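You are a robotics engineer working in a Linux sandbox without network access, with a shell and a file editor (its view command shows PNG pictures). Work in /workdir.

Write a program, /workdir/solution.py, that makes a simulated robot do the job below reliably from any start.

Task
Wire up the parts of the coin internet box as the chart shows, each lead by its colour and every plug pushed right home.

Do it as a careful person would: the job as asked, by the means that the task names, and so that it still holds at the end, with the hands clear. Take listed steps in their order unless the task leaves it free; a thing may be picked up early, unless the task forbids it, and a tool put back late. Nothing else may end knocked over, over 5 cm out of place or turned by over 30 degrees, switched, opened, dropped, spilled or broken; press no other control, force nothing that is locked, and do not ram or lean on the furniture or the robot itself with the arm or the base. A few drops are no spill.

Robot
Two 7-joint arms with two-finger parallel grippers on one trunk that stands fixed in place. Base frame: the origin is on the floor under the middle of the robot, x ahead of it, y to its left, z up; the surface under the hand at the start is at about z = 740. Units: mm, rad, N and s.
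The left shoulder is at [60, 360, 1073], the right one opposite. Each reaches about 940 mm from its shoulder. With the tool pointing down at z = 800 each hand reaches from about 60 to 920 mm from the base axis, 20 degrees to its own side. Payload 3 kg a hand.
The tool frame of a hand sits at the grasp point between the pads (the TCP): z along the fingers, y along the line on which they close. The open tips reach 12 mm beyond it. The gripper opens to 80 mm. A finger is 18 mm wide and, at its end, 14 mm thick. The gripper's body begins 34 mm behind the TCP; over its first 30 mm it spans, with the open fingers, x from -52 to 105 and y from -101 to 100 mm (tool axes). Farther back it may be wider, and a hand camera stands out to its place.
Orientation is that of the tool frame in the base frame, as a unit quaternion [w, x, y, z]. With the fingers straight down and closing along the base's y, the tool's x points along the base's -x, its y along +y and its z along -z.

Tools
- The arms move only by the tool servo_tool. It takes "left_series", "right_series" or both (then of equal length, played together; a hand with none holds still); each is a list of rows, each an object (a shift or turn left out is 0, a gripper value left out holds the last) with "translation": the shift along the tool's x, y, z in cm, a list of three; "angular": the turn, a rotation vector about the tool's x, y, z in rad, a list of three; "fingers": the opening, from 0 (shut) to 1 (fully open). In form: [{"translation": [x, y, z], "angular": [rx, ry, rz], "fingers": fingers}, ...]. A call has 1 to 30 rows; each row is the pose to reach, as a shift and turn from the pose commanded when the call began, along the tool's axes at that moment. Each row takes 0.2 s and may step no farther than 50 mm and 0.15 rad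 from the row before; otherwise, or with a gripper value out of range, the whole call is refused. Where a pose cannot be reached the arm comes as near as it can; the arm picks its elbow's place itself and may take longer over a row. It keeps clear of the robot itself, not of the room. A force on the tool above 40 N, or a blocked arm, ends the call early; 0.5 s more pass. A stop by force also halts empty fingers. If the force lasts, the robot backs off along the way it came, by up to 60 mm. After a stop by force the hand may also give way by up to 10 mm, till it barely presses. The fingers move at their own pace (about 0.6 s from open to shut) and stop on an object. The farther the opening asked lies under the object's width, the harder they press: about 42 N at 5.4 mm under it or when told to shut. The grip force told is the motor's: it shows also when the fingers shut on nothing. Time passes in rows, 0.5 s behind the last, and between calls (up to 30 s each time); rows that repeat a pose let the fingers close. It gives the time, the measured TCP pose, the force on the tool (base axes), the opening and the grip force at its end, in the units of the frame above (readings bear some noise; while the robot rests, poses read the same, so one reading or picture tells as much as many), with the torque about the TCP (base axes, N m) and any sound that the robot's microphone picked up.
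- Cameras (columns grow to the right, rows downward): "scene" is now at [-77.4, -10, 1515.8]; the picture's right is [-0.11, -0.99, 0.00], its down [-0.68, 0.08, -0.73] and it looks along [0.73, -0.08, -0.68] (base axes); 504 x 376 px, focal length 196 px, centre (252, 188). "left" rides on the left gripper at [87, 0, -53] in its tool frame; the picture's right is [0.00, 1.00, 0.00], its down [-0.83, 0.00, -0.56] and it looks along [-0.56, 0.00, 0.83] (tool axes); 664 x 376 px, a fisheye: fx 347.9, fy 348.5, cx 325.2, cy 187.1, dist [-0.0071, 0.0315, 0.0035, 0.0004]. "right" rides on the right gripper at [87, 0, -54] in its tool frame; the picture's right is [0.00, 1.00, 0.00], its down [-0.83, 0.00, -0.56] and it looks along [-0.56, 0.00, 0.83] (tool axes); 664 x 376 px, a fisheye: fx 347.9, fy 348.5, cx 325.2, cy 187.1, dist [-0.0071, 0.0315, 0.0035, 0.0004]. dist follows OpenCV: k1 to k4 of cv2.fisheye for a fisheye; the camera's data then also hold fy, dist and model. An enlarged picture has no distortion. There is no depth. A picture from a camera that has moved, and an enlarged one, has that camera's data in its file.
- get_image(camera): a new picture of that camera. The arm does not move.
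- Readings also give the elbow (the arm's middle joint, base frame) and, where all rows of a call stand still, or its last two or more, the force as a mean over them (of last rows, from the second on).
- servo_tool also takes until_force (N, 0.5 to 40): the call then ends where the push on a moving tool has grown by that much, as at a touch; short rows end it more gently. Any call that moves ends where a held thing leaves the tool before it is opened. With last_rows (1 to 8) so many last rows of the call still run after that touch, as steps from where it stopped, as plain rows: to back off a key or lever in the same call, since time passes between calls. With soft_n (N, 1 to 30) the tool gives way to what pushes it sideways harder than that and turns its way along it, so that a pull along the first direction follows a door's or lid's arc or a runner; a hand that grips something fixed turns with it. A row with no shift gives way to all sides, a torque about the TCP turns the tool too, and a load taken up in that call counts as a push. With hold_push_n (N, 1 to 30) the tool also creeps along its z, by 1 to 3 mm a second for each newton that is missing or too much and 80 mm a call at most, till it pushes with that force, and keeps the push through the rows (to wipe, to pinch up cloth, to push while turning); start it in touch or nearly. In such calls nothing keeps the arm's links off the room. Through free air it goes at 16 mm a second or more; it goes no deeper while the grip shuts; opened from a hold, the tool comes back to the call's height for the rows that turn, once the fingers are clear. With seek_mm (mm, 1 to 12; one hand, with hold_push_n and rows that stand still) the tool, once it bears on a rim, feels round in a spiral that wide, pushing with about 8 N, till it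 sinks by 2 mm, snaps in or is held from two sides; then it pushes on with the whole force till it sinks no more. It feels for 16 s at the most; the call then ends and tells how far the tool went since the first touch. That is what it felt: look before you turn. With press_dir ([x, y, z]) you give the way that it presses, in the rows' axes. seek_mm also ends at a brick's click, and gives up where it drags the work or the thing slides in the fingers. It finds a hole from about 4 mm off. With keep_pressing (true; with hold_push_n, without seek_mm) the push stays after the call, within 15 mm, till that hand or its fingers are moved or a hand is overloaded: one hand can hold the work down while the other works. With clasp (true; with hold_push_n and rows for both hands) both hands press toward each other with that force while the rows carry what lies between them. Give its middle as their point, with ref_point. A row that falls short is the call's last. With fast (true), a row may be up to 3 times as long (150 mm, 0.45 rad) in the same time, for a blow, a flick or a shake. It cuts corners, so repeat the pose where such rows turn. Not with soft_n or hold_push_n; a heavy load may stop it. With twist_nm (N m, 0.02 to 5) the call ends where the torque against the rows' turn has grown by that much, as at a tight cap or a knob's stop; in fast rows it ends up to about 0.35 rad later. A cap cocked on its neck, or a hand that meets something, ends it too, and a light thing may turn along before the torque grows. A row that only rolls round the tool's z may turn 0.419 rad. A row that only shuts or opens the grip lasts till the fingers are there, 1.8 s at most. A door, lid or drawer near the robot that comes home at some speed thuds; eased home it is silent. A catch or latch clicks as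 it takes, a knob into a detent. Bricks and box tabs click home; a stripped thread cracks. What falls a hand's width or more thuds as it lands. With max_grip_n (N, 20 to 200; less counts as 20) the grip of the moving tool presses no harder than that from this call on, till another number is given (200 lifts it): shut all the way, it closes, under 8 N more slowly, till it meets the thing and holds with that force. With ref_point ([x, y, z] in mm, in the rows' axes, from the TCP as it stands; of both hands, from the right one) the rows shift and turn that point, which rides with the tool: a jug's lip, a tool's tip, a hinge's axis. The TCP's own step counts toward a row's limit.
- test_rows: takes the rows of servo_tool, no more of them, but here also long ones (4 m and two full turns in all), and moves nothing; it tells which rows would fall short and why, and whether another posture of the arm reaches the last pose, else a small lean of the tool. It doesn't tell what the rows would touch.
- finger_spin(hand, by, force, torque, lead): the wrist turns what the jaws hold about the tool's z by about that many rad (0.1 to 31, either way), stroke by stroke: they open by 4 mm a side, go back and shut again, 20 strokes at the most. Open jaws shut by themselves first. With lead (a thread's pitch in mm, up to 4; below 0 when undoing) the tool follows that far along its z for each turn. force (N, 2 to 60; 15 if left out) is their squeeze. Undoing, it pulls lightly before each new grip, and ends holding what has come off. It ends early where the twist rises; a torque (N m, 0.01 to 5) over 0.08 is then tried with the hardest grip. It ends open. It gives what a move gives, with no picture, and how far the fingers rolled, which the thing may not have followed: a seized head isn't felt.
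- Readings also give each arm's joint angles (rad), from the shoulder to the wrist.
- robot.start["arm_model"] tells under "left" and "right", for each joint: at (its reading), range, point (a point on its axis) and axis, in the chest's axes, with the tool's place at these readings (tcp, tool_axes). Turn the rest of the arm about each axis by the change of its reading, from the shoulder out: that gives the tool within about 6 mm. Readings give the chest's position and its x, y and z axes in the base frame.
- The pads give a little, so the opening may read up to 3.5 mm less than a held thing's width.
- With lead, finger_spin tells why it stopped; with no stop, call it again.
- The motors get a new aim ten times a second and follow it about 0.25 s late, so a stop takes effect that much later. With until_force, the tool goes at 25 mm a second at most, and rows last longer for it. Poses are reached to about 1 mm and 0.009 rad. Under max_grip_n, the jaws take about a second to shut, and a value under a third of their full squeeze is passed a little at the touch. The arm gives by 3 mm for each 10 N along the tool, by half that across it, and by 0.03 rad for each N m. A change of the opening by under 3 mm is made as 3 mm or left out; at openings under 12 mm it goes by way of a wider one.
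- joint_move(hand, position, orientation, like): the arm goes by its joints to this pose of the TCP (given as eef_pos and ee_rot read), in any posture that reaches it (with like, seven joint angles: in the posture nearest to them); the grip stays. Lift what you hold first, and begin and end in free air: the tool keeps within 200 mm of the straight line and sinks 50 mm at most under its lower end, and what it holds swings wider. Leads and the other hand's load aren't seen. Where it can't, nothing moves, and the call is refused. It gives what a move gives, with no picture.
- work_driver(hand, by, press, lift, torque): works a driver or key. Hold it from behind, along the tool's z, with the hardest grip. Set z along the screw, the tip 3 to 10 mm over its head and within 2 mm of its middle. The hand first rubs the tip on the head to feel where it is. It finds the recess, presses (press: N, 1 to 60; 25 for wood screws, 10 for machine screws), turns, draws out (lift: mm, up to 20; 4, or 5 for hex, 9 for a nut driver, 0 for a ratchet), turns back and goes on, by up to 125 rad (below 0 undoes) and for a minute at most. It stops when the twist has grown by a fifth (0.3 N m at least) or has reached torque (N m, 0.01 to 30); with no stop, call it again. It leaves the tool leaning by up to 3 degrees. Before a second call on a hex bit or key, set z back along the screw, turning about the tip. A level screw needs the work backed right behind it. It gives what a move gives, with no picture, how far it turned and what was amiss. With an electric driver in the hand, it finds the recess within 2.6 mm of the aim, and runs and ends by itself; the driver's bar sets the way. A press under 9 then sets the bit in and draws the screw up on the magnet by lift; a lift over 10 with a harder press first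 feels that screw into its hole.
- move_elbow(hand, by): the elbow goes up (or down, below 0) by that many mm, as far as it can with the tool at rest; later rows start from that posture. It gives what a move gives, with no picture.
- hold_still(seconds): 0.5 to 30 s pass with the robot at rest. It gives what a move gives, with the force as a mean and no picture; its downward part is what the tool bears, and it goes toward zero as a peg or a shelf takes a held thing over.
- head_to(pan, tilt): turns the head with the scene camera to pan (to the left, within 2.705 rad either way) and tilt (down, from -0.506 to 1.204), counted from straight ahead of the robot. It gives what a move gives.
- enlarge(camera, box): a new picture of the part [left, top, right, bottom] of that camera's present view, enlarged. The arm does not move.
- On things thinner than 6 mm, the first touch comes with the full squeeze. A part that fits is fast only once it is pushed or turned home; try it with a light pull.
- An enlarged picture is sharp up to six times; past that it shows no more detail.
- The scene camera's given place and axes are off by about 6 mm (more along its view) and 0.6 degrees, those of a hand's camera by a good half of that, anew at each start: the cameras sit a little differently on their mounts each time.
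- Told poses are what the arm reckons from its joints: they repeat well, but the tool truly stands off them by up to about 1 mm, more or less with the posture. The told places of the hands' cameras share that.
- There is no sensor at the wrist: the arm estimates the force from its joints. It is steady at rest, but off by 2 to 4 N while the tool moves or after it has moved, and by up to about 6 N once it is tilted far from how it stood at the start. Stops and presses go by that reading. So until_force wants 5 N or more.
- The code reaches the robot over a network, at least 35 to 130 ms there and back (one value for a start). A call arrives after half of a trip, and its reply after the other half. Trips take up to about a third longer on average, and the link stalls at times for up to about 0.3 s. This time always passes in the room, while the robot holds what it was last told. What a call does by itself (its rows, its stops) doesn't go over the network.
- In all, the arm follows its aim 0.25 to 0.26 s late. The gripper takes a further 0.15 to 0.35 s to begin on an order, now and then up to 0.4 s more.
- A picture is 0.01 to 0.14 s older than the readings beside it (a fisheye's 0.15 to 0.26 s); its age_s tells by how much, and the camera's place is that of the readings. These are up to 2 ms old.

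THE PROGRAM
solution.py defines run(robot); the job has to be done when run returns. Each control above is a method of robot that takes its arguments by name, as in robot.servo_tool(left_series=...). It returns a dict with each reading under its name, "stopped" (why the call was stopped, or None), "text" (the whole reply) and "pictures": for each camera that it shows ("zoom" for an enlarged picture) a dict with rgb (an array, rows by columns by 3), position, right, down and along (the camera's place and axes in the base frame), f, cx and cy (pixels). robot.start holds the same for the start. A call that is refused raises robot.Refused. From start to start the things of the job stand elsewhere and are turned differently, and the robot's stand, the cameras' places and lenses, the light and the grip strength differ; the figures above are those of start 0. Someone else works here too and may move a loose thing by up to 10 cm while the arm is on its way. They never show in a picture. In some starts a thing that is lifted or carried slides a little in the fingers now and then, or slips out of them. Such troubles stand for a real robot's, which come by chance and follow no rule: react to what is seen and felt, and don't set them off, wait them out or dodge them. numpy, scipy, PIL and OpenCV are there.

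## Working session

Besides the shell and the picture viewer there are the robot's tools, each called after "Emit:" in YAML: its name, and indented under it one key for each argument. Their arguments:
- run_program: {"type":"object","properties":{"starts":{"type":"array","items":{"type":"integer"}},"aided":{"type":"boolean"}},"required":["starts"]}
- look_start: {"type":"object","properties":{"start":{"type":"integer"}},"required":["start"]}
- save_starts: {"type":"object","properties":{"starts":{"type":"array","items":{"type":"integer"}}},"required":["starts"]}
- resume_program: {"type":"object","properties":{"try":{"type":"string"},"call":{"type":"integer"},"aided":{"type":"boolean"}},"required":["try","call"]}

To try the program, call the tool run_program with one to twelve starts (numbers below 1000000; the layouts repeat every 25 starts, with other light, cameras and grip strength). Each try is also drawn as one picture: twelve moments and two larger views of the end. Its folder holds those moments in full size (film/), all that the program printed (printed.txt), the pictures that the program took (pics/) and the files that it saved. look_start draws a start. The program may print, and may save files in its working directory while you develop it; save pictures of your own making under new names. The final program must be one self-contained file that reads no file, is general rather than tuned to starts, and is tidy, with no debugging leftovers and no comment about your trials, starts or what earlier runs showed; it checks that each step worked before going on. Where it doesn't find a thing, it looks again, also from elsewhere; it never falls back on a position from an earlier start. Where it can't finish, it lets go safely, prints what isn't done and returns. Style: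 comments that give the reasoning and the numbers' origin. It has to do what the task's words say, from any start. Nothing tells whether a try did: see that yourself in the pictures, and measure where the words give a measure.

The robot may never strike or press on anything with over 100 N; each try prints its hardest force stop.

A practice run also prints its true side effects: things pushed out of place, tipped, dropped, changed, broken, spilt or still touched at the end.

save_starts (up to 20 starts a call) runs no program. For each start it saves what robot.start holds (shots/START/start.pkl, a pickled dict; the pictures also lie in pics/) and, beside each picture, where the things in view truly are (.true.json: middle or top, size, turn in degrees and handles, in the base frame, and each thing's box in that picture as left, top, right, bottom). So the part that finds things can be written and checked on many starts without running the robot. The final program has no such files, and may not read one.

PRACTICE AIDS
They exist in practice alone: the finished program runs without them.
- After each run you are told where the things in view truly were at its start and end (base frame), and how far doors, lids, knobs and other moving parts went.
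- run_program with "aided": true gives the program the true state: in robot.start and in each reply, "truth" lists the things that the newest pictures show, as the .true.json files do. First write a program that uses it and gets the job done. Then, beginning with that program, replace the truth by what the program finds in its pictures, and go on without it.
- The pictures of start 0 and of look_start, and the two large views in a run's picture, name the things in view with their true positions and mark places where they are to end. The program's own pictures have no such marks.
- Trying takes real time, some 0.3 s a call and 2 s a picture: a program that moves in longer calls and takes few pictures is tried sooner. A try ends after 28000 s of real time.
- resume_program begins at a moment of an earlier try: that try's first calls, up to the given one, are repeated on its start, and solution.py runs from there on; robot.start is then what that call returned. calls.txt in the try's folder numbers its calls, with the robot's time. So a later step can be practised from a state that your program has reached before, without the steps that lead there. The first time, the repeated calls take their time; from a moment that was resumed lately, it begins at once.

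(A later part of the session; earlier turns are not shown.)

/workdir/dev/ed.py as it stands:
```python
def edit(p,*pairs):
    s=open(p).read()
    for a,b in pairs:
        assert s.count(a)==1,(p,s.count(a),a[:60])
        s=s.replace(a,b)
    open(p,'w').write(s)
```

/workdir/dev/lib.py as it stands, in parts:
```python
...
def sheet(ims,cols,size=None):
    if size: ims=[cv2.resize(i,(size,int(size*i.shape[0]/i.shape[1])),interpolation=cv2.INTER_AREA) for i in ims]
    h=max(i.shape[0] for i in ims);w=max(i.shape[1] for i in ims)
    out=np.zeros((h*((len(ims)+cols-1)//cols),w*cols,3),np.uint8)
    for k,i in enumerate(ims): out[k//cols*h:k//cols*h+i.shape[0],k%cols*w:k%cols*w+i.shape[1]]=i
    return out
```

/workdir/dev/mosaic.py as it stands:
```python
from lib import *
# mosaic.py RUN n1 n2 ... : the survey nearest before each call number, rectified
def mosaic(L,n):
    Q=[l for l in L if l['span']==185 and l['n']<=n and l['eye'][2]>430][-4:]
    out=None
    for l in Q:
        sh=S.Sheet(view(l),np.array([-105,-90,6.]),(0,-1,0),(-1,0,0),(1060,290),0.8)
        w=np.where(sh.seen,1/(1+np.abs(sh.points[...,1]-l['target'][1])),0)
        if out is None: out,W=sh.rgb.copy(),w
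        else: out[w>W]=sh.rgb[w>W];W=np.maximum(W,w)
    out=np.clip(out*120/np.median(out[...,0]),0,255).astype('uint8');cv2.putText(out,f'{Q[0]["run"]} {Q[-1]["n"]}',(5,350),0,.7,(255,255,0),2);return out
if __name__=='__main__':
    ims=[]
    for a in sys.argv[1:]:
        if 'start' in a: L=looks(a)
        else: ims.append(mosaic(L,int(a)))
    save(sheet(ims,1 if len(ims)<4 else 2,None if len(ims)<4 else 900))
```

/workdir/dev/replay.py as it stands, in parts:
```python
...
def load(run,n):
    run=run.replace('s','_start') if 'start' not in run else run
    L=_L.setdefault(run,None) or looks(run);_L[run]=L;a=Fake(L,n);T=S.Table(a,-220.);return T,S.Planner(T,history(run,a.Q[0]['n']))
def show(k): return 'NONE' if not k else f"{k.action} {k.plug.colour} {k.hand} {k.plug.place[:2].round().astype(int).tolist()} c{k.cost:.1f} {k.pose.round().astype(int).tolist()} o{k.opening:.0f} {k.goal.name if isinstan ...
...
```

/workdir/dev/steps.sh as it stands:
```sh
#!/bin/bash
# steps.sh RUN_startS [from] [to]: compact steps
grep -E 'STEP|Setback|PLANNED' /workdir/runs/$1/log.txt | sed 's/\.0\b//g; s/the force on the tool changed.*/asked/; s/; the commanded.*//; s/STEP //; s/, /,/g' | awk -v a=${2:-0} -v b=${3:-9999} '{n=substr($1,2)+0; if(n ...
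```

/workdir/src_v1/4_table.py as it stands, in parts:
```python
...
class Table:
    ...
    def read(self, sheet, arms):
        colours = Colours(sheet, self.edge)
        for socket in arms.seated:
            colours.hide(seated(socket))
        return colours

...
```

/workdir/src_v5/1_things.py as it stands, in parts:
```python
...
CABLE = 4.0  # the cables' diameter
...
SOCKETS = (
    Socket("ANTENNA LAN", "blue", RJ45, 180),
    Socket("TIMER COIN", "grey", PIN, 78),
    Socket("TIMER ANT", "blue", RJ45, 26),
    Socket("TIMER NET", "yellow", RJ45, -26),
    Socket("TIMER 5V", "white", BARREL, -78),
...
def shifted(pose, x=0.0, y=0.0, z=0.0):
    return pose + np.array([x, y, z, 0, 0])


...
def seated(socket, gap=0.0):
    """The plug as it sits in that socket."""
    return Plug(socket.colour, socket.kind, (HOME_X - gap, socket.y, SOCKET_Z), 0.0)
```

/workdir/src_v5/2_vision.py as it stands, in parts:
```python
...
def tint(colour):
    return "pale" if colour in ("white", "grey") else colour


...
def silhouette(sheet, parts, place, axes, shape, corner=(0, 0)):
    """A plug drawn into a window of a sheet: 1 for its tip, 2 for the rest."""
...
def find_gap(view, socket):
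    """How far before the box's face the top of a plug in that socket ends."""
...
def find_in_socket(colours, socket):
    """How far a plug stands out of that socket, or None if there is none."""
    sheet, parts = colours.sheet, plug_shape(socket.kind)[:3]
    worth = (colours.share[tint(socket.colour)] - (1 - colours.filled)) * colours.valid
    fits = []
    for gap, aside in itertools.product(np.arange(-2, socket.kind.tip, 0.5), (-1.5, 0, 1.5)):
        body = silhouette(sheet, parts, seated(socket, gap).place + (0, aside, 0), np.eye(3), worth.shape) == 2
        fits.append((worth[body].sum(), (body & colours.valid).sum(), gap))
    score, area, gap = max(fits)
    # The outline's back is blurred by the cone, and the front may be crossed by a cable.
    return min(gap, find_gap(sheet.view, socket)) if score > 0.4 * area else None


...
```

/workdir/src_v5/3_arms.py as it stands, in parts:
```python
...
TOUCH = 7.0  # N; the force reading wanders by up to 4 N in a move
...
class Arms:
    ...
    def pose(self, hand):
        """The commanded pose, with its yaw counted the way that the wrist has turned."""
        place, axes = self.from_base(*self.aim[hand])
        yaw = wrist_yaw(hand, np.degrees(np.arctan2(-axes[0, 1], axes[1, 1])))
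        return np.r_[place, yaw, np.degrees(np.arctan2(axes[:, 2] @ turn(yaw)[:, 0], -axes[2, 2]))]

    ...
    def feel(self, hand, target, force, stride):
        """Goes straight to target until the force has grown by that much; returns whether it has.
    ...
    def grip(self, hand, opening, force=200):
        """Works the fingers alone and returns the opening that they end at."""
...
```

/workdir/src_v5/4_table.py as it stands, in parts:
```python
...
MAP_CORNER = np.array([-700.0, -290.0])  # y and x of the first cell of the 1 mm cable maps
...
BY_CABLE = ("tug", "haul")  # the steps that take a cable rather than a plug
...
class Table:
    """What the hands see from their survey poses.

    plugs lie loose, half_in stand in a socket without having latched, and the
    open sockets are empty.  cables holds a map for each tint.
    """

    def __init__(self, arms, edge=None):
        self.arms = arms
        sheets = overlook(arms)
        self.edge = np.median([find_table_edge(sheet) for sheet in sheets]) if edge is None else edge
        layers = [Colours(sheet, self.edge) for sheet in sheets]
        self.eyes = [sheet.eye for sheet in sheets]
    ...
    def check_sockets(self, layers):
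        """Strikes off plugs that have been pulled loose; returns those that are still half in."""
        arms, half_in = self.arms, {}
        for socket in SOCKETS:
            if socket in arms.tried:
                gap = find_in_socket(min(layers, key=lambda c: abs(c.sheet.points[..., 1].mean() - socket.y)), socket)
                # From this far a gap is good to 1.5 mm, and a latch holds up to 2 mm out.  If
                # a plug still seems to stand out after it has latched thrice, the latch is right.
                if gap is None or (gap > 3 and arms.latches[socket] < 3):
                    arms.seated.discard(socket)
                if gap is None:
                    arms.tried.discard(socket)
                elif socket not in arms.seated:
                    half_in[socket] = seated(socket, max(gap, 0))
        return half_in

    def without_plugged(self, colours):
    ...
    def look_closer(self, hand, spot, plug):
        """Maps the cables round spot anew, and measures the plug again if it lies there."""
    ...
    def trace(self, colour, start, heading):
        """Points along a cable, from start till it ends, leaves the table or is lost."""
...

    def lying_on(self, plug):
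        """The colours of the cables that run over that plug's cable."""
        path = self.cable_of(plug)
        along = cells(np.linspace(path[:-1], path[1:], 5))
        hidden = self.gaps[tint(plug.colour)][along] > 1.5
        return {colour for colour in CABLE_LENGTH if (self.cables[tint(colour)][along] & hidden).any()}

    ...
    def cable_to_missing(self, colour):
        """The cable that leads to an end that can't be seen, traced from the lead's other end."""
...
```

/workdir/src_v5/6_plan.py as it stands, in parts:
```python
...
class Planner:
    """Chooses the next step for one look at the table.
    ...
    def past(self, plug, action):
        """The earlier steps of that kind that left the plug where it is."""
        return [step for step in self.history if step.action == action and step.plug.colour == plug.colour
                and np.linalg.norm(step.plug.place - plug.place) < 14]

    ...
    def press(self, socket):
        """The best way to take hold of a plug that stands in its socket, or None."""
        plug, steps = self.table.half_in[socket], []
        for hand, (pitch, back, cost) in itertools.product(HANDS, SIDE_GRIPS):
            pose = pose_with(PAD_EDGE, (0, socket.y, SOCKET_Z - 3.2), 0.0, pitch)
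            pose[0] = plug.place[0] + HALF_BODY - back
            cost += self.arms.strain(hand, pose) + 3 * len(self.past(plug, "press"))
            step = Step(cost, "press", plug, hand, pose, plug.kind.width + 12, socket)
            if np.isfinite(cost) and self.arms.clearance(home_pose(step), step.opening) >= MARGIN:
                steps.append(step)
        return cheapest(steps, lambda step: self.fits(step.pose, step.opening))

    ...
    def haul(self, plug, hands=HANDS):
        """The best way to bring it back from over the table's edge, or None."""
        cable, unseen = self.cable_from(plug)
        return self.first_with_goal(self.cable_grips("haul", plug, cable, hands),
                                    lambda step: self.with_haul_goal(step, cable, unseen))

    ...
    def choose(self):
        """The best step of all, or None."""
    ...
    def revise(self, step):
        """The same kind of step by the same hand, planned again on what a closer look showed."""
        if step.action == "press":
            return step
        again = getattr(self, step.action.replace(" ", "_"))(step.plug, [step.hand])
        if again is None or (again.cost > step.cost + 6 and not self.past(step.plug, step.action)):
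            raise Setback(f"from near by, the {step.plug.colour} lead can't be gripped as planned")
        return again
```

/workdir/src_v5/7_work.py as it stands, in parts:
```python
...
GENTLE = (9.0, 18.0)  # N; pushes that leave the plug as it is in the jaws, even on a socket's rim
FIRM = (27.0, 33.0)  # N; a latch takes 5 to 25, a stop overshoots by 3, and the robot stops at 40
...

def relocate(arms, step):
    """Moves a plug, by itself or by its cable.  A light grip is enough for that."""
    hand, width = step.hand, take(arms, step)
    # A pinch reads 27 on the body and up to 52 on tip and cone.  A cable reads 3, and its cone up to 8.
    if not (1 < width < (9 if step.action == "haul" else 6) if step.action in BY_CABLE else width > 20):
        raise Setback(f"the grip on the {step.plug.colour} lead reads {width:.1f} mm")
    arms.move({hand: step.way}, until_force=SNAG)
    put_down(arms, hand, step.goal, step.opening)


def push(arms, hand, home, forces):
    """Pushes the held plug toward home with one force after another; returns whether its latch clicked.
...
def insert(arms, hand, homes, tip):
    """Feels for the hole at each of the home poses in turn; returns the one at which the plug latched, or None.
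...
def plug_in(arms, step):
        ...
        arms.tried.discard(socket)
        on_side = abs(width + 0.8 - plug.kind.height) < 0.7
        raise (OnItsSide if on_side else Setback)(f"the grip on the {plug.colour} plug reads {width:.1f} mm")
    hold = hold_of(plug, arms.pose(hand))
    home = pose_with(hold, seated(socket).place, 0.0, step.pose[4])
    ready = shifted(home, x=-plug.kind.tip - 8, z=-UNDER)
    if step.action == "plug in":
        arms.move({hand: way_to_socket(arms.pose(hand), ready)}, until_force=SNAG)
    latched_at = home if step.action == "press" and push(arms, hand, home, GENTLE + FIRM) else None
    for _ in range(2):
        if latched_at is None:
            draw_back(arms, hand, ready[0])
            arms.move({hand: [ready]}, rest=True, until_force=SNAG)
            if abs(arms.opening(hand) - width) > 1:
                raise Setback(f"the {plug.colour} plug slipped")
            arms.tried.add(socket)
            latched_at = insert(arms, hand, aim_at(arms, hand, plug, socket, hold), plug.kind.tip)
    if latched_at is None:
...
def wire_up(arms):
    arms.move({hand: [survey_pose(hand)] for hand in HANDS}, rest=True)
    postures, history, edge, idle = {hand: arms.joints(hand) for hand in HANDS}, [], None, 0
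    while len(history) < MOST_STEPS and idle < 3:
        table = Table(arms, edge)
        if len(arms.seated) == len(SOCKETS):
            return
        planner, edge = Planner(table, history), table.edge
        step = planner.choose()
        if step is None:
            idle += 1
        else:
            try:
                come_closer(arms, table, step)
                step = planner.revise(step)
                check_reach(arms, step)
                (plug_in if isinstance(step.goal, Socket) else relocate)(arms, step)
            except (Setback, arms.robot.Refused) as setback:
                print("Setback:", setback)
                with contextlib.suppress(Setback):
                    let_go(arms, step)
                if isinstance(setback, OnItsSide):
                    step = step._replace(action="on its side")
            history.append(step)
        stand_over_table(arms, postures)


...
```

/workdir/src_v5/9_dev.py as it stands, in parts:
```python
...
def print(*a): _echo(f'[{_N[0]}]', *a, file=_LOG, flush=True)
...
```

```bash
cd /workdir && bash dev/steps.sh 019_start155 | cut -c1-140 | head -60; grep TABLE runs/019_start155/log.txt | tail -2 | sed 's/0000000000[0-9]*//g; s/9999999999[0-9]*//g' | cut -c1-200; for s in 174 171 150 152 153 156 157 162; do echo "== $s $(grep -c STEP runs/019_start$s/log.txt)"; bash dev/steps.sh 019_start$s | grep -vE '\] (plug in|fetch)' | cut -c1-140; done
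```

```text
[24] fetch grey left [-100,21] -90 pose [-100,21,23,0,25] o 64 c -13.4 [-120,36,23,22,25]
[42] fetch yellow right [-40,-464] -90 pose [-40,-464,23,0,25] o 64 c -5.8 [-128,-492,23,22,25]
[47] Setback: the grip on the yellow lead reads 0 mm
[58] fetch white right [-97,-336] -105 pose [-97,-336,23,-15,25] o 64 c -5.9 [-120,-468,23,22,25]
[78] fetch blue left [-22,168] 90 pose [-25,168,24,0,33] o 64 c -3.6 [-130,325,24,-22,33]
[96] fetch grey left [-129,37] -86 pose [-134,36,24,-3,35] o 64 c 4.6 [-157,94,24,15,35]
[116] plug in red right [-133,-96] 85 pose [-134,-100,17,85,25] o 28 c 0 POWER UNIT 12V
[142] plug in red right [-161,-432] -72 pose [-162,-428,17,-72,25] o 28 c 0 MODEM 12V
[167] fetch white right [-117,-449] -97 pose [-118,-449,23,-7,25] o 64 c -1 [-176,-372,23,22,25]
[185] fetch white right [-192,-425] -121 pose [-193,-425,23,-31,25] o 64 c -1.9 [-176,-372,23,22,25]
[205] PLANNED plug in yellow right [-109,50] 101 pose [-110,45,19,88,25] o 37 c 1.8 TIMER NET
[205] Setback: from near by,the yellow lead can't be gripped as planned
[213] PLANNED fetch yellow left [-109,50] 100 pose [-110,50,23,24,25] o 64 c 3.1 [-120,97,23,-8,25]
[213] Setback: from near by,the yellow lead can't be gripped as planned
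[221] fetch yellow right [-109,50] 101 pose [-109,51,23,25,25] o 64 c 12.6 [-120,97,23,-8,25]
[226] Setback: the grip on the yellow lead reads 14.3 mm
[237] fetch blue left [-112,315] 119 pose [-112,315,23,29,25] o 64 c 0.5 [-120,348,23,-22,25]
[255] fetch yellow right [-17,-492] -72 pose [-18,-493,23,18,25] o 64 c -1.2 [-8,-612,23,22,25]
[273] fetch white right [-199,-463] -154 pose [-199,-462,23,-64,25] o 64 c -12.2 [-176,-336,23,-9,25]
[296] haul white right [-216,-369] 0 pose [-213,-364,13,33,0] o 24 c -9.2 [-144,-176,16,90,0]
[314] plug in blue left [-111,245] 90 pose [-111,235,18,90,31] o 31 c 1.4 ANTENNA LAN
[339] plug in grey left [-172,57] -100 pose [-172,61,17,-100,25] o 28 c 0 TIMER COIN
[367] plug in blue left [-117,-83] -108 pose [-116,-79,19,-96,25] o 37 c 1.7 TIMER ANT
[393] plug in yellow right [-131,-34] 115 pose [-129,-37,17,115,25] o 31 c 0 TIMER NET
[400] Setback: stopped in row 6 (right hand): the held thing left the tool
[411] fetch white right [-162,-201] -126 pose [-163,-201,23,-36,25] o 64 c -3.9 [-112,-216,23,19,25]
[429] plug in yellow right [-9,-588] -73 pose [-10,-584,17,-73,25] o 31 c 0 MODEM LAN
[456] fetch white left [-163,-202] -119 pose [-163,-202,23,-29,25] o 64 c -4.6 [-112,-216,23,22,25]
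[474] plug in yellow right [-132,-36] 113 pose [-130,-38,17,137,25] o 43 c 4 TIMER NET
[499] haul white right [-214,-169] 0 pose [-210,-156,13,67,0] o 24 c -2.8 [-144,-164,16,90,0]
[517] fetch white left [-185,-165] -119 pose [-186,-165,23,-29,25] o 64 c -8 [-120,-156,23,22,25]
[535] fetch white left [-162,-142] -126 pose [-162,-142,23,-36,25] o 64 c -2.1 [-136,-132,23,19,25]
[555] fetch white left [-162,-126] -131 pose [-162,-126,23,-41,25] o 64 c -4.6 [-144,-144,23,14,25]
[573] plug in white right [-158,-138] -118 pose [-155,-135,17,218,25] o 45 c 2.3 POWER UNIT 5V
[574] Setback: the white lead is out of the right arm's reach
[582] plug in white left [-158,-138] -118 pose [-154,-129,18,-106,31] o 31 c 4.7 POWER UNIT 5V
[612] Setback: an arm fell short
[621] fetch white right [-68,-158] 65 pose [-70,-157,24,-11,33] o 64 c 7.6 [-122,-155,24,-11,33]
[639] tug white right [-158,-169] 124 pose [-125,-211,13,-35,0] o 24 c 1.4 [-72,-204,16,15,0]
[657] fetch white right [-114,-204] 147 pose [-114,-204,23,57,25] o 64 c 9.1 [-120,-168,23,2,25]
[677] fetch white right [-126,-168] 116 pose [-126,-168,23,26,25] o 64 c 0.9 [-128,-204,23,-22,25]
[695] plug in white right [-130,-199] 108 pose [-129,-203,17,96,25] o 34 c 0.5 TIMER 5V
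[692] TABLE w(-130,-199|109|1.0)  | b180:0.8 g78:0.0 b26:0.5 y-26:-1.5 w-182:1.55 r-238:-0.1 r-355:-0.1 y-415:-0.7
[720] TABLE   | b180:1.05 g78:0.05 b26:0.5 y-26:-1.0 w-78:-0.1 w-182:2.55 r-238:0.3 r-355:0.55 y-415:-0.1
== 174 16
[24] haul blue left [-216,24] 0 pose [-219,20,13,-134,0] o 24 c 0.6 [-144,-14,16,-90,0]
[213] Setback: the grip on the blue plug reads 12.2 mm
[275] Setback: the grip on the blue plug reads 12.2 mm
[286] roll blue left [-139,-45] -82 pose [-141,-46,25,8,33] o 64 c 1.5 [-137,-6,19,22,-37]
== 171 18
[151] tug white right [-89,-328] -21 pose [-128,-313,13,-26,0] o 24 c -1.5 [-112,-132,16,-76,0]
[215] Setback: stopped in row 2 (right hand): asked
[314] tug blue right [-128,-144] 79 pose [-139,-184,13,78,0] o 24 c -4.8 [-168,-252,16,66,0]
[382] tug blue right [-120,-109] -46 pose [-158,-70,13,126,0] o 24 c -4.1 [-152,36,16,87,0]
[417] Setback: stopped in row 1 (left hand): asked
== 150 15
[243] press blue left [-17,180] 0 pose [-27,180,55,0,31] o 27 c 0.6 ANTENNA LAN
== 152 16
[184] Setback: the white plug did not latch in POWER UNIT 5V
[204] Setback: the grip on the white plug reads 19.8 mm
[309] tug blue left [-122,-16] -56 pose [-182,93,13,-90,0] o 24 c 3 [-168,132,16,-110,0]
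== 153 16
[171] tug red right [-139,-153] 76 pose [-151,-193,13,-78,0] o 24 c 3.8 [-88,-204,16,-28,0]
[318] tug white right [-157,-211] -59 pose [-197,-131,13,101,0] o 24 c 3.5 [-88,-84,16,51,0]
== 156 15
[176] tug red right [-127,-123] 81 pose [-133,-200,13,125,0] o 24 c 2.9 [-176,-252,16,76,0]
== 157 12
== 162 17
[223] Setback: stopped in row 8 (left hand): asked
[243] Setback: stopped in row 7 (right hand): asked
[257] tug white right [-73,-262] -62 pose [-115,-183,13,-66,0] o 24 c -9.4 [-176,-132,16,-40,0]
[263] Setback: stopped in row 10 (right hand): asked
[279] tug white right [-83,-265] -74 pose [-114,-181,13,116,0] o 24 c -6.8 [-176,-132,16,142,0]
[285] Setback: stopped in row 10 (right hand): asked
[305] Setback: stopped in row 6 (left hand): asked
```

```bash
cd /workdir; python3 - <<'E'
import glob,re,collections,numpy as np
G=collections.defaultdict(list)
for d in sorted(glob.glob('runs/01[89]_start*')):
    if d[-3:] in('130','151','154'): continue
    for t in open(d+'/log.txt'):
        if 'TABLE' in t:
            for k,v in re.findall(r'(\w-?\d+):(-?[\d.]+)',t.split('| ')[-1]): G[k].append(float(v))
for k,v in G.items(): print(k,len(v),np.percentile(v,(0,5,50,90,97,100)).round(1))
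E
bash dev/steps.sh 019_start162 190 330 | cut -c1-130; cat dev/calls.sh; bash dev/calls.sh 019_start162 215 226 | cut -c1-150; bash dev/calls.sh 019_start150 215 242 | cut -c1-150
```

```text
g78 219 [-2.  -2.  -0.5  0.3  0.5  1. ]
r-355 232 [-2.  -1.2  0.1  0.6  1.   1.3]
b180 192 [-1.2 -0.7  0.6  1.3  2.4  3. ]
b26 132 [-2.  -1.1  0.3  1.   1.3  1.6]
y-415 187 [-2.4 -2.  -0.5  0.1  0.4  0.8]
w-182 182 [-2.4 -1.4 -0.4  0.3  1.6  2.6]
y-26 145 [-2.  -1.9 -0.5  0.   0.4  1. ]
r-238 248 [-1.5 -1.   0.1  0.8  1.   1.5]
w-78 161 [-2.2 -1.5 -0.5  0.3  0.6  1. ]
[217] fetch white left [-141,25] 108 pose [-141,25,23,18,25] o 64 c -8.8 [-160,144,23,-22,25]
[223] Setback: stopped in row 8 (left hand): asked
[237] fetch white right [-138,30] 96 pose [-142,29,24,13,33] o 64 c -9.2 [-164,170,24,-15,33]
[243] Setback: stopped in row 7 (right hand): asked
[257] tug white right [-73,-262] -62 pose [-115,-183,13,-66,0] o 24 c -9.4 [-176,-132,16,-40,0]
[263] Setback: stopped in row 10 (right hand): asked
[279] tug white right [-83,-265] -74 pose [-114,-181,13,116,0] o 24 c -6.8 [-176,-132,16,142,0]
[285] Setback: stopped in row 10 (right hand): asked
[299] fetch white left [-158,37] 84 pose [-158,37,23,-6,25] o 64 c -11.2 [-168,180,23,-22,25]
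[305] Setback: stopped in row 6 (left hand): asked
[319] fetch white right [-155,34] 77 pose [-155,34,23,-13,25] o 64 c -13.5 [-168,228,23,-22,25]
#!/bin/bash
# calls.sh RUN_startS from to
grep -v TABLE /workdir/runs/$1/log.txt | awk -v a=$2 -v b=$3 '{n=substr($1,2)+0; if(n>=a&&n<=b) print}' | sed "s/\.0\b//g; s/the force on the tool changed.*/asked/; s/, /,/g; s/   \. servo//; s/'until_force'/uf/; s/'max_grip_n'/mg/; s/ t [0-9.]* J.*//; s/([a-z]* hand)//; s/  */ /g" | cut -c1-${4:-130}
[215] r 3 [-230.7,-361.8,399.9] F [0.7,0,0.9] o 79.5 
[216] l 8 [-142.2,21.5,234.4] F [1.3,-0.2,-0.9] o 79.9 
[217] STEP fetch white left [-141,25] 108 pose [-141,25,23,18,25] o 64 c -8.8 [-160,144,23,-22,25]
[219] l 8 [-176.6,24.9,215.3] F [0.3,1.4,0.2] o 64 
[220] l 6 [-141.1,25.3,38.5] F [1.2,1,-0.6] o 64 
[221] l 8 {uf: 7} [-140.9,24.5,23.5] F [3,1.5,-1.1] o 64 
[222] l 1 {mg: 20} [-141,24.4,23.7] F [2.2,2,1.9] o 27 
[223] l 9 {uf: 12} [-158.3,115.5,50.1] F [3,-6,-1.6] o 27 row 8 : F asked
[223] Setback: stopped in row 8 : asked
[224] l 7 {uf: 18} [-141.7,27.8,36.1] F [0.5,2.1,-0.1] o 27 
[225] l 7 {uf: 7} [-141.6,26.5,23.9] F [1.3,1.1,1.5] o 27 
[226] l 1 {mg: 200} [-141.8,26.7,22.7] F [0.5,1.9,0.6] o 64 
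[215] l 7 [-230.7,444.5,400.5] F [3.2,-0.7,2.6] o 80 
[216] r 10 [-88.3,-633.1,234.9] F [-1.2,0.6,0.3] o 79.6 
[217] STEP plug in white right [-85,-637] -73 pose [-86,-633,17,-73,25] o 33 c 0 POWER UNIT 5V
[219] r 13 [-136.6,-632.9,215.2] F [0.2,-0.1,0] o 33.1 
[220] r 6 [-86,-633.2,32.6] F [-0.7,-1.2,0.6] o 33.1 
[221] r 8 {uf: 7} [-85.6,-633.5,17.6] F [-1.3,-0.8,1.3] o 33.1 
[222] r 1 {mg: 20} [-85.5,-633.5,17.7] F [-1.3,-0.8,1.3] o 16.4 
[223] r 1 {mg: 200} [-85.5,-633.5,17.7] F [-1.5,-0.7,1.3] o 16.4 
[224] r 21 {uf: 12} [-35.3,-182.5,38.9] F [-1.9,-1.3,1.3] o 16.4 
[225] r 4 {uf: 12} [-35.4,-182.2,39] F [-1.8,-1.2,1.3] o 16.4 
[226] hole [ 0.5 -0.2] home -18.3 hold [ 1.2 -0. 12.1] droop 0
[227] r 2 [-35,-181.8,54.2] F [-1.5,-0.6,-0.8] o 16.4 
[228] r 17 {uf: 9} [-21.8,-181.4,54.1] F [-0.5,-1,0.2] o 16.4 row 12 : F asked
[229] r 18 {uf: 18} [-17,-181.4,54.7] F [-2.6,-1.7,0.5] o 16.4 snap row 17 : F asked
[230] r 12 {uf: 18} [-17.2,-181.4,54.4] F [-2.3,-0.6,0.5] o 16.4 row 9 : F asked
[231] r 2 [-17.3,-181.4,54.3] F [-2.1,-0.5,0.3] o 16.4 
[232] r 1 {mg: 200} [-17.3,-181.4,54.3] F [-1.8,-0.5,0.8] o 27.3 
[233] r 6 {uf: 12} [-32.6,-181.3,88.6] F [-1.4,-0.2,0.1] o 27.3 
[234] r 6 {uf: 12} [-137.3,-182,213.9] F [-1.8,-1.4,-0.5] o 80 
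[235] ll 10 [-126.3,173.2,399.7] F [1.4,2.5,1.2] o 80 
[236] . joint r 0 {'hand': 'right','position': [662.282555713067,-388.64209812859383,1140.0090917153652],'orientation': [np.float6
[237] ll 4 [-126.3,173.5,400.4] F [2,1.6,0.6] o 80 
[242] r 3 [-230.1,-416.1,399.8] F [0,0.5,1] o 80 
```

```bash
cd /workdir && python3 dev/mosaic.py 019_start162 214 234 254 276 298 320
```

```text
(no output)
```

View /workdir/dev/t.png

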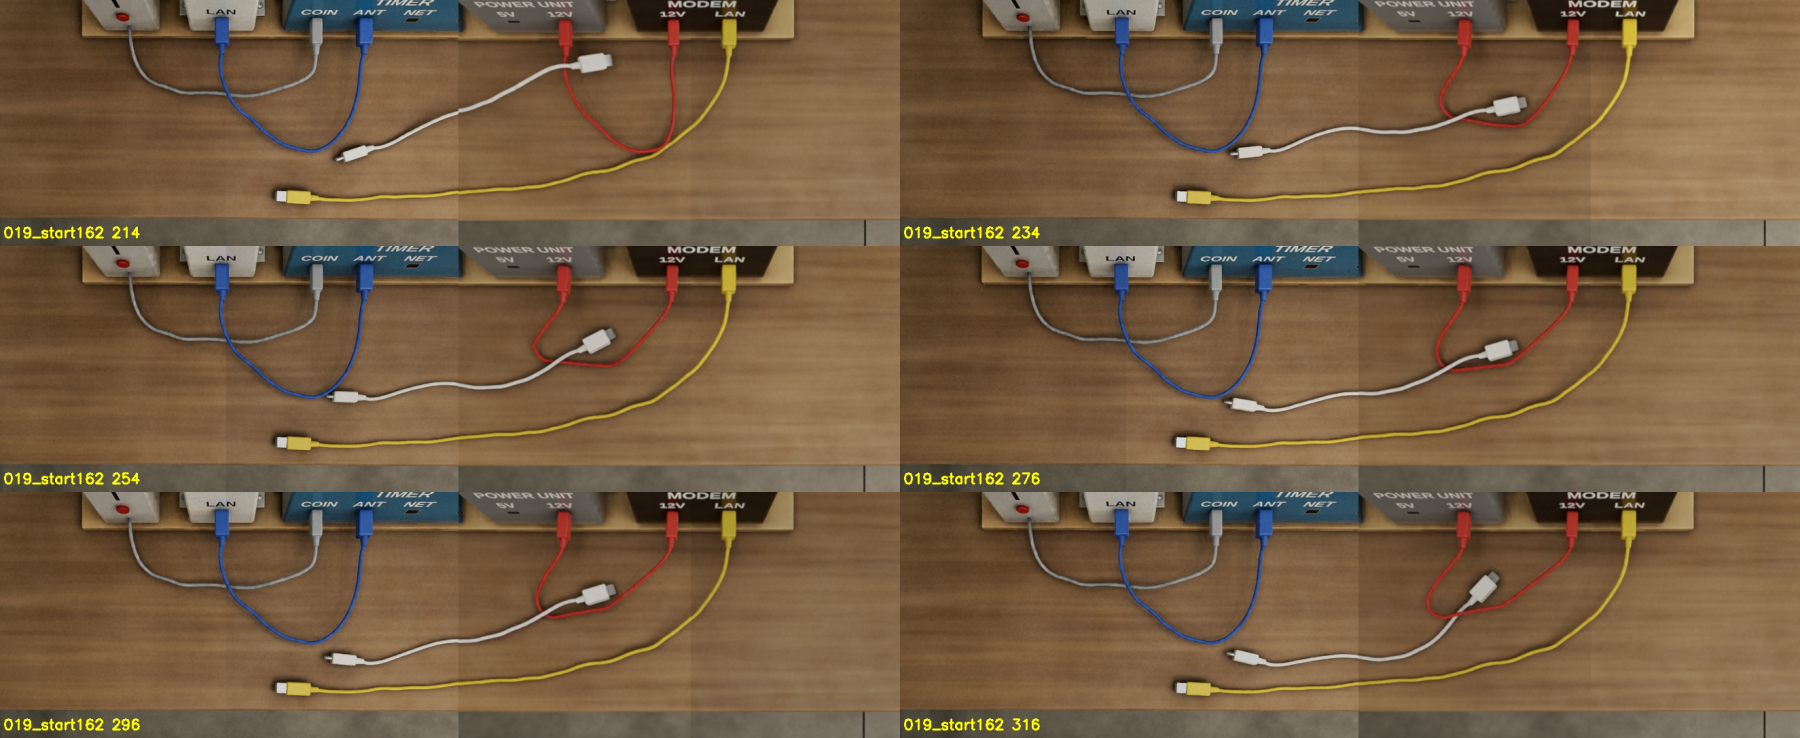

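```bash
cd /workdir && cat dev/ed.py && cat > /tmp/e1.py <<'E'
import sys;sys.path.insert(0,'/workdir/dev')
from ed import edit
edit('src/2_vision.py',
('''    worth = (colours.share[tint(socket.colour)] - (1 - colours.filled)) * colours.valid
    fits = []
    for gap, aside in itertools.product(np.arange(-2, socket.kind.tip, 0.5), (-1.5, 0, 1.5)):
        body = silhouette(sheet, parts, seated(socket, gap).place + (0, aside, 0), np.eye(3), worth.shape) == 2
        fits.append((worth[body].sum(), (body & colours.valid).sum(), gap))
    score, area, gap = max(fits)
    # The outline's back is blurred by the cone, and the front may be crossed by a cable.
    return min(gap, find_gap(sheet.view, socket)) if score > 0.4 * area else None
''','''    own, top = colours.share[tint(socket.colour)], parts[1][parts[1][:, 2] > 0]
    worth = (own - (1 - colours.filled)) * colours.valid
    fits, covers = [], []
    for gap, aside in itertools.product(np.arange(-2, socket.kind.tip, 0.5), (-1.5, 0, 1.5)):
        place = seated(socket, gap).place + (0, aside, 0)
        fits.append((worth[silhouette(sheet, parts, place, np.eye(3), own.shape) == 2].sum(), gap))
        face = (silhouette(sheet, [top], place, np.eye(3), own.shape) > 0) & colours.valid
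        covers.append(own[face].sum() / max(face.sum(), 1))
    # Only the top face is sure to show its colour; the sides lie in the shade.
    if max(covers) < 0.6:
        return None
    # The outline's back is blurred by the cone, and the front may be crossed by a cable.
    return min(max(fits)[1], find_gap(sheet.view, socket))
'''))
edit('src/4_table.py',
('''    plugs lie loose, half_in stand in a socket without having latched, and the
''','''    plugs lie loose, half_in stand in a socket without being right home, and the
'''),
('''        arms, half_in = self.arms, {}
        for socket in SOCKETS:
            if socket in arms.tried:
                gap = find_in_socket(min(layers, key=lambda c: abs(c.sheet.points[..., 1].mean() - socket.y)), socket)
                # From this far a gap is good to 1.5 mm, and a latch holds up to 2 mm out.  If
                # a plug still seems to stand out after it has latched thrice, the latch is right.
                if gap is None or (gap > 3 and arms.latches[socket] < 3):
                    arms.seated.discard(socket)
                if gap is None:
                    arms.tried.discard(socket)
                elif socket not in arms.seated:
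                    half_in[socket] = seated(socket, max(gap, 0))
        return half_in
''','''        arms, half_in, all_latched = self.arms, {}, len(self.arms.seated) == len(SOCKETS)
        for socket in filter(arms.tried.__contains__, SOCKETS):
            gap = find_in_socket(min(layers, key=lambda c: abs(c.sheet.points[..., 1].mean() - socket.y)), socket)
            # From this far a gap is good to 1.5 mm, and a latch holds up to 2 mm out.  If
            # a plug still seems to stand out after it has latched thrice, the latch is right.
            if gap is None or (gap > 3 and arms.latches[socket] < 3):
                arms.seated.discard(socket)
            # At the very end, a latched plug that its cable has drawn out a little counts too.
            if gap is not None and (socket not in arms.seated or (all_latched and gap > 1.5)):
                half_in[socket] = seated(socket, max(gap, 0))
        return half_in
'''),
('''    def lying_on(self, plug):''','''    def nearest_on_cable(self, colour, place):
        """The middle of that lead's cable near place, or None if it is more than 12 away."""
        points = MAP_CORNER[::-1] + np.argwhere(self.cables[tint(colour)])
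        distances = np.linalg.norm(points - place, axis=1)
        if not (distances < 12).any():
            return None
        return points[np.linalg.norm(points - points[distances.argmin()], axis=1) < 1.5 * CABLE].mean(0)

    def lying_on(self, plug):'''))
edit('src/6_plan.py',
('''        plug, steps = self.table.half_in[socket], []
''','''        plug, steps = self.table.half_in[socket], []
        if socket in self.arms.seated and self.past(plug, "press"):  # once is enough for a latched one
            return None
'''),
('''        again = getattr(self, step.action.replace(" ", "_"))(step.plug, [step.hand])
''','''        again = getattr(self, step.action.replace(" ", "_"))(step.plug, [step.hand])
        if again is None and step.action in BY_CABLE:
            # A cable in the air shows elsewhere from near by, which breaks its trace.
            place = self.table.nearest_on_cable(step.plug.colour, step.pose[:2])
            if place is not None and self.fits(np.r_[place, step.pose[2:]], step.opening):
                return step._replace(pose=np.r_[place, step.pose[2:]])
'''))
edit('src/7_work.py',
('''    # A pinch reads 27 on the body and up to 52 on tip and cone.  A cable reads 3, and its cone up to 8.
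''','''    # A pinch reads 27 on the body and up to 52 on tip and cone.  A cable reads 3, and its cone up to 8.
    if width > 31:  # tip and cone hold badly, so try for the body higher up
        width = pinch_again(arms, step, 3.0)
        if width < 20:
            width = pinch_again(arms, step, -3.0)
'''),
('''def relocate(arms, step):''','''def pinch_again(arms, step, rise):
    arms.grip(step.hand, step.opening, 20)
    arms.feel(step.hand, shifted(arms.pose(step.hand), z=rise), TOUCH, 2.0)
    return arms.grip(step.hand, 0, 20)


def relocate(arms, step):'''),
('''    latched_at = home if step.action == "press" and push(arms, hand, home, GENTLE + FIRM) else None
''','''    # A latch that still holds doesn't click again.
    pressed = step.action == "press" and (push(arms, hand, home, GENTLE + FIRM) or socket in arms.seated)
    latched_at = home if pressed else None
'''),
('''        if len(arms.seated) == len(SOCKETS):
            return
        planner, edge = Planner(table, history), table.edge
        step = planner.choose()
        if step is None:
            idle += 1
''','''        planner, edge = Planner(table, history), table.edge
        step = planner.choose()
        if step is None and len(arms.seated) == len(SOCKETS):
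            return
        if step is None:
            idle += 1
'''))
E
python3 /tmp/e1.py; grep -n "limit\|4[0-9] N\|above 40" runs/019_start150/log.txt | cut -c1-200 | head -5; awk 'length>120{print FILENAME":"FNR": "length}' src/[1-7]*.py; python3 dev/replay.py -v 019s151:217 019s151:305 019s155:720 019s159:337; python3 - <<'E'
import sys;sys.path.insert(0,'dev')
from replay import *
T,P=load('019s159',337);st=P.choose();T.look_closer('right',np.r_[st.pose[:2],6.],st.plug);print(show(P.haul(st.plug,['right'])));print(show(P.revise(st)));print(T.cable_to_missing('white').round()[-3:])
E
```

```text
def edit(p,*pairs):
    s=open(p).read()
    for a,b in pairs:
        assert s.count(a)==1,(p,s.count(a),a[:60])
        s=s.replace(a,b)
    open(p,'w').write(s)
200:[253]    . servo l 30 {'until_force': 33.0} [-20.5, 180.1, 54.0] F [0.3, 1.5, 4.4] o 14.4  row 24 (left hand): F passed its limit at 43 N (the readings are from t 564.3 J [-0.6, 0.0, 0.9]
src/6_plan.py:214: 123
src/6_plan.py:354: 121
src/6_plan.py:390: 122
019s151:217 fetch grey left [-34, 46] c-2.8 [-34, 46, 23, -5, 25] o64 [-120, 48, 23, 22, 25] 1s out 3.5
    b(-188,-59|-98|1.1) g(-34,46|-95|0.9)
      grey TIMER COIN trouble -3.5 gain -3.5 NONE
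      blue TIMER ANT trouble 11.0 gain 2.5 plug in blue left [-188, -59] c0.0 [-187, -55, 17, -98, 25] o31 TIMER ANT
019s151:305 tug yellow right [-115, -57] c13.4 [-173, -167, 13, 70, 0] o24 [-144, -324, 16, 100, 0] 0s out 0.0
    
019s155:720 press white right [-17, -182] c0.0 [-21, -182, 54, 0, 25] o29 POWER UNIT 5V 0s out 0.0
    
019s159:337 haul white right [-217, -148] c-3.5 [-217, -148, 13, 30, 0] o24 [-144, -120, 16, 90, 0] 0s out 4.5
    
NONE
haul white right [-217, -148] c-3.5 [-215, -144, 13, 30, 0] o24 [-144, -120, 16, 90, 0]
[[-136. -127.]
 [-142. -129.]
 [-146. -132.]]
```

```bash
cd /workdir && bash dev/steps.sh 019_start150 140 300 | cut -c1-130; bash dev/calls.sh 019_start150 238 262 | cut -c1-140; grep TABLE runs/019_start150/log.txt | sed 's/0000000000[0-9]*//g; s/9999999999[0-9]*//g; s/TABLE.*| //' | cut -c1-100
```

```text
[147] plug in blue left [-109,-28] -55 pose [-111,-24,17,-55,25] o 31 c 0 TIMER ANT
[174] fetch white right [-32,-397] -63 pose [-33,-398,24,20,29] o 64 c -0.1 [-89,-637,24,20,29]
[192] plug in yellow right [-156,170] 88 pose [-156,166,17,88,25] o 31 c 0 TIMER NET
[217] plug in white right [-85,-637] -73 pose [-86,-633,17,-73,25] o 33 c 0 POWER UNIT 5V
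[243] press blue left [-17,180] 0 pose [-27,180,55,0,31] o 27 c 0.6 ANTENNA LAN
[272] plug in white right [-62,-305] -14 pose [-66,-304,17,-14,25] o 28 c 0 TIMER 5V
[242] r 3 [-230.1,-416.1,399.8] F [0,0.5,1] o 80 
[243] l 7 [-69.9,180.6,233.1] F [0.8,0.1,1.9] o 80 
[243] STEP press blue left [-17,180] 0 pose [-27,180,55,0,31] o 27 c 0.6 ANTENNA LAN
[245] l 9 [-136.8,180.2,215.3] F [2.5,-1.3,2] o 27.3 
[246] l 7 [-27.1,180,69.8] F [1.4,0.1,2.5] o 27.3 
[247] l 8 {uf: 7} [-27.5,179.4,54.7] F [-0.4,-2.5,2.7] o 27.3 
[248] l 1 {mg: 20} [-27.5,179.5,54.7] F [-0.4,-2.4,2.7] o 14.4 
[249] l 1 {mg: 200} [-27.5,179.5,54.7] F [-0.3,-2.6,2.8] o 14.4 
[250] l 7 {uf: 9} [-27.5,179.6,54.8] F [0.1,-2.2,3] o 14.4 row 3 : F asked
[251] l 18 {uf: 18} [-25.6,179.9,55] F [-0.2,-0.2,2.6] o 14.4 row 12 : F asked
[252] l 29 {uf: 27} [-21.7,179.9,54.2] F [1.6,-1.9,2.3] o 14.4 row 26 : F asked
[253] l 30 {uf: 33} [-20.5,180.1,54] F [0.3,1.5,4.4] o 14.4 row 24 : F passed its limit at 43 N (the readings are from
[254] l 13 {uf: 35} [-45,179.3,53.7] F [2.9,1.6,0.9] o 14.4 pop 
[255] l 4 {uf: 12} [-44.8,180.1,38] F [0.9,-1.2,5] o 14.4 
[256] hole [0. 0.4] home -24.1 hold [-2.4 0. 15.1] droop 0
[257] l 1 [-44.9,179.9,55] F [1.2,-0.9,4] o 14.4 
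[258] l 20 {uf: 9} [-25.3,179.8,54.6] F [1.1,-1.7,2.1] o 14.4 row 18 : F asked
[259] l 15 {uf: 18} [-20.4,179.9,54.2] F [-0.6,0,3.5] o 14.4 snap row 15 : F asked
[260] l 9 {uf: 18} [-20.5,179.9,54.3] F [-1.6,0.6,4.9] o 14.4 row 9 : F asked
[261] l 2 [-20.9,180,54.5] F [-2.5,-2.6,-2.8] o 14.4 
[262] l 1 {mg: 200} [-20.9,179.9,54.7] F [0.7,-2.1,3.4] o 24.6 
[21] 
[39] 
[57] 
[75] 
[101] b180:2.8
[119] b180:2.3
[144] b180:2.8 g78:1.0
[171] b180:2.8 g78:0.8 b26:0.8
[189] b180:2.8 g78:-0.5 b26:0.8
[214] b180:2.8 g78:0.0 b26:0.0 y-26:0.0
[241] b180:3.05 g78:0.0 b26:0.5 y-26:0.0 w-182:-0.44
[269] b180:1.8 g78:0.5 b26:0.5 y-26:0.0 w-182:-0.44
[299] b180:1.5 g78:0.5 b26:0.5 y-26:0.3 w-78:0.0 w-182:-0.44
[324] b180:1.3 g78:0.3 b26:0.0 y-26:-1.0 w-78:-0.5 w-182:-0.1 r-238:-0.1
[349] b180:1.3 g78:0.0 b26:0.0 y-26:-0.5 w-78:-0.7 w-182:-0.44 r-238:-0.1 r-355:-0.7
[375] b180:1.05 g78:0.05 b26:0.05 y-26:-1.0 w-78:-0.5 w-182:-1.0 r-238:-0.7 r-355:-0.95 y-415:-1.5
```

```bash
cd /workdir && bash dev/calls.sh 019_start150 84 95 | cut -c1-120; python3 - <<'E'
import glob,re,numpy as np,collections
# for each insertion: x at snap, x after the last push, home; and the gap readings afterwards
R=[]
for d in sorted(glob.glob('runs/01[89]_start*')):
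    txt=open(d+'/log.txt').read()
    for t in txt.split('STEP ')[1:]:
        if not t.startswith('plug in'): continue
        name=t.split('\n')[0].split(' c ')[1].split(' ',1)[1]
        L=t.split('TABLE')[0].split('\n');k=[i for i,l in enumerate(L) if 'snap' in l]
        if not k: continue
        X=lambda l:float(re.search(r'\} \[(-?[\d.]+)',l)[1])
        home=float(re.findall(r'home (-?[\d.]+)',t)[0]);uf=re.search(r"force': ([\d.]+)",L[k[0]])[1]
        R.append((d[5:],name,float(uf),X(L[k[0]])-home,X(L[k[0]+1])-home))
for n in sorted({r[1] for r in R}):
    a=np.array([r[2:] for r in R if r[1]==n]);print(n.ljust(15),len(a),collections.Counter(a[:,0].astype(int).tolist()).most_common(),'end',np.percentile(a[:,2],(0,10,50,90)).round(1),'moved',np.percentile(a[:,2]-a[:,1],(10,50,90)).round(1))
print([(r[0][-3:],r[2],round(r[3],1),round(r[4],1)) for r in R if r[1]=='ANTENNA LAN'])
E
for s in 019_start150 019_start151 019_start152 019_start153 019_start154 019_start155 019_start156 019_start157 019_start159 019_start162 019_start171 019_start174; do echo -n "${s: -3}:"; grep -o 'b180:[-0-9.]*' runs/$s/log.txt | cut -c6-9 | head -8 | tr '\n' ' '; echo; done
```

```text
[84] l 1 {mg: 200} [-119,318.3,17.8] F [1.9,0.8,6.4] o 14.4 
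[85] l 22 {uf: 12} [-45.2,180.2,38.1] F [4.1,-0.4,4.2] o 14.4 
[86] l 4 {uf: 12} [-45.3,180.2,38.2] F [3.8,-0.4,4.2] o 14.4 
[87] hole [ 0.2 -0.5] home -24.1 hold [-2.6 0. 14.7] droop 0
[88] l 1 [-45.6,180.3,54.2] F [2.2,1,3.1] o 14.4 
[89] l 20 {uf: 9} [-29.8,180,53.8] F [-0.4,0.7,2.1] o 14.4 row 14 : F asked
[90] l 21 {uf: 18} [-26.8,179.6,54.1] F [1.6,-1.2,3.4] o 14.4 row 14 : F asked
[91] l 30 {uf: 27} [-20,180.1,53.7] F [4,-0.5,3.1] o 14.4 snap row 30 : F asked
[92] l 8 {uf: 18} [-20.3,180.2,53.4] F [-0.1,-0.9,3.6] o 14.4 row 8 : F asked
[93] l 2 [-21.3,180,53.6] F [-5.7,-2.2,0.7] o 14.4 
[94] l 1 {mg: 200} [-21.4,180.1,53.6] F [1.5,-1.1,3.3] o 24.6 
[95] l 7 {uf: 12} [-34.8,180.8,89.5] F [2.2,-0.8,2.2] o 24.6 
ANTENNA LAN     22 [(18, 20), (27, 2)] end [-2.2 -1.5  0.   1. ] moved [-0.1  0.   0.1]
MODEM 12V       23 [(18, 14), (27, 9)] end [-1.5 -0.5  0.4  1.3] moved [-0.2  0.   0.1]
MODEM LAN       23 [(18, 17), (27, 6)] end [-0.8 -0.5  0.6  2.1] moved [-0.1  0.   0. ]
POWER UNIT 12V  23 [(18, 12), (27, 11)] end [-6.7 -0.9  0.6  4.3] moved [-0.1  0.   0.1]
POWER UNIT 5V   22 [(18, 17), (27, 4), (33, 1)] end [-2.4 -0.6  0.5  1.1] moved [-0.2  0.   0. ]
TIMER 5V        23 [(18, 14), (27, 6), (33, 2), (9, 1)] end [-2.  -1.1  0.2  2.9] moved [-0.1  0.   0.1]
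TIMER ANT       21 [(18, 15), (27, 6)] end [-2.8 -1.   0.4  1.7] moved [-0.1  0.   0.1]
TIMER COIN      24 [(18, 18), (27, 6)] end [-1.8 -1.   0.2  1.8] moved [-0.1  0.   0.1]
TIMER NET       23 [(18, 20), (27, 3)] end [-1.8 -1.1  0.3  1. ] moved [0.  0.  0.6]
[('120', 18.0, 0.1, 0.1), ('133', 18.0, 0.2, 0.6), ('135', 18.0, -0.3, -0.3), ('136', 18.0, -1.1, -1.1), ('138', 18.0, -0.6, -0.6), ('142', 18.0, -2.3, -2.2), ('144', 18.0, 0.5, 0.5), ('146', 18.0, -1.8, -1.9), ('147', 18.0, -1.5, -1.5), ('148', 18.0, 0.3, 0.3), ('150', 27.0, 4.1, 3.8), ('151', 18.0, -1.1, -1.0), ('152', 18.0, 0.3, 0.3), ('153', 18.0, 0.9, 0.9), ('154', 18.0, 0.6, 0.7), ('155', 18.0, 1.1, 1.0), ('156', 18.0, 0.9, 0.9), ('157', 27.0, 0.9, 1.0), ('159', 18.0, 0.0, 0.0), ('162', 18.0, -0.8, -0.8), ('171', 18.0, 0.2, 0.0), ('174', 18.0, -0.9, -0.9)]
150:2.8 2.3 2.8 2.8 2.8 2.8 3.05 1.8 
151:2.3 0.8 1.05 0.55 1.3 1.3 1.05 1.3 
152:0.8 0.05 0.5 0.30 0.5 0.5 0.30 0.30 
153:-1.2 -0.9 -0.1 -0.1 
154:1.05 0.8 -0.7 0.55 0.55 0.55 1.0 1.3 
155:1.3 0.55 1.3 1.3 1.3 1.05 0.8 1.3 
156:0.0 
157:-0.9 -0.9 -0.4 -0.1 -0.7 0.05 -0.1 0.0 
159:1.05 1.3 0.55 0.8 0.8 0.5 2.0 1.05 
162:-0.4 -1.0 0.05 -0.4 -0.4 -0.1 -0.5 0.05 
171:-0.1 
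174:0.8 0.8 0.8 
```

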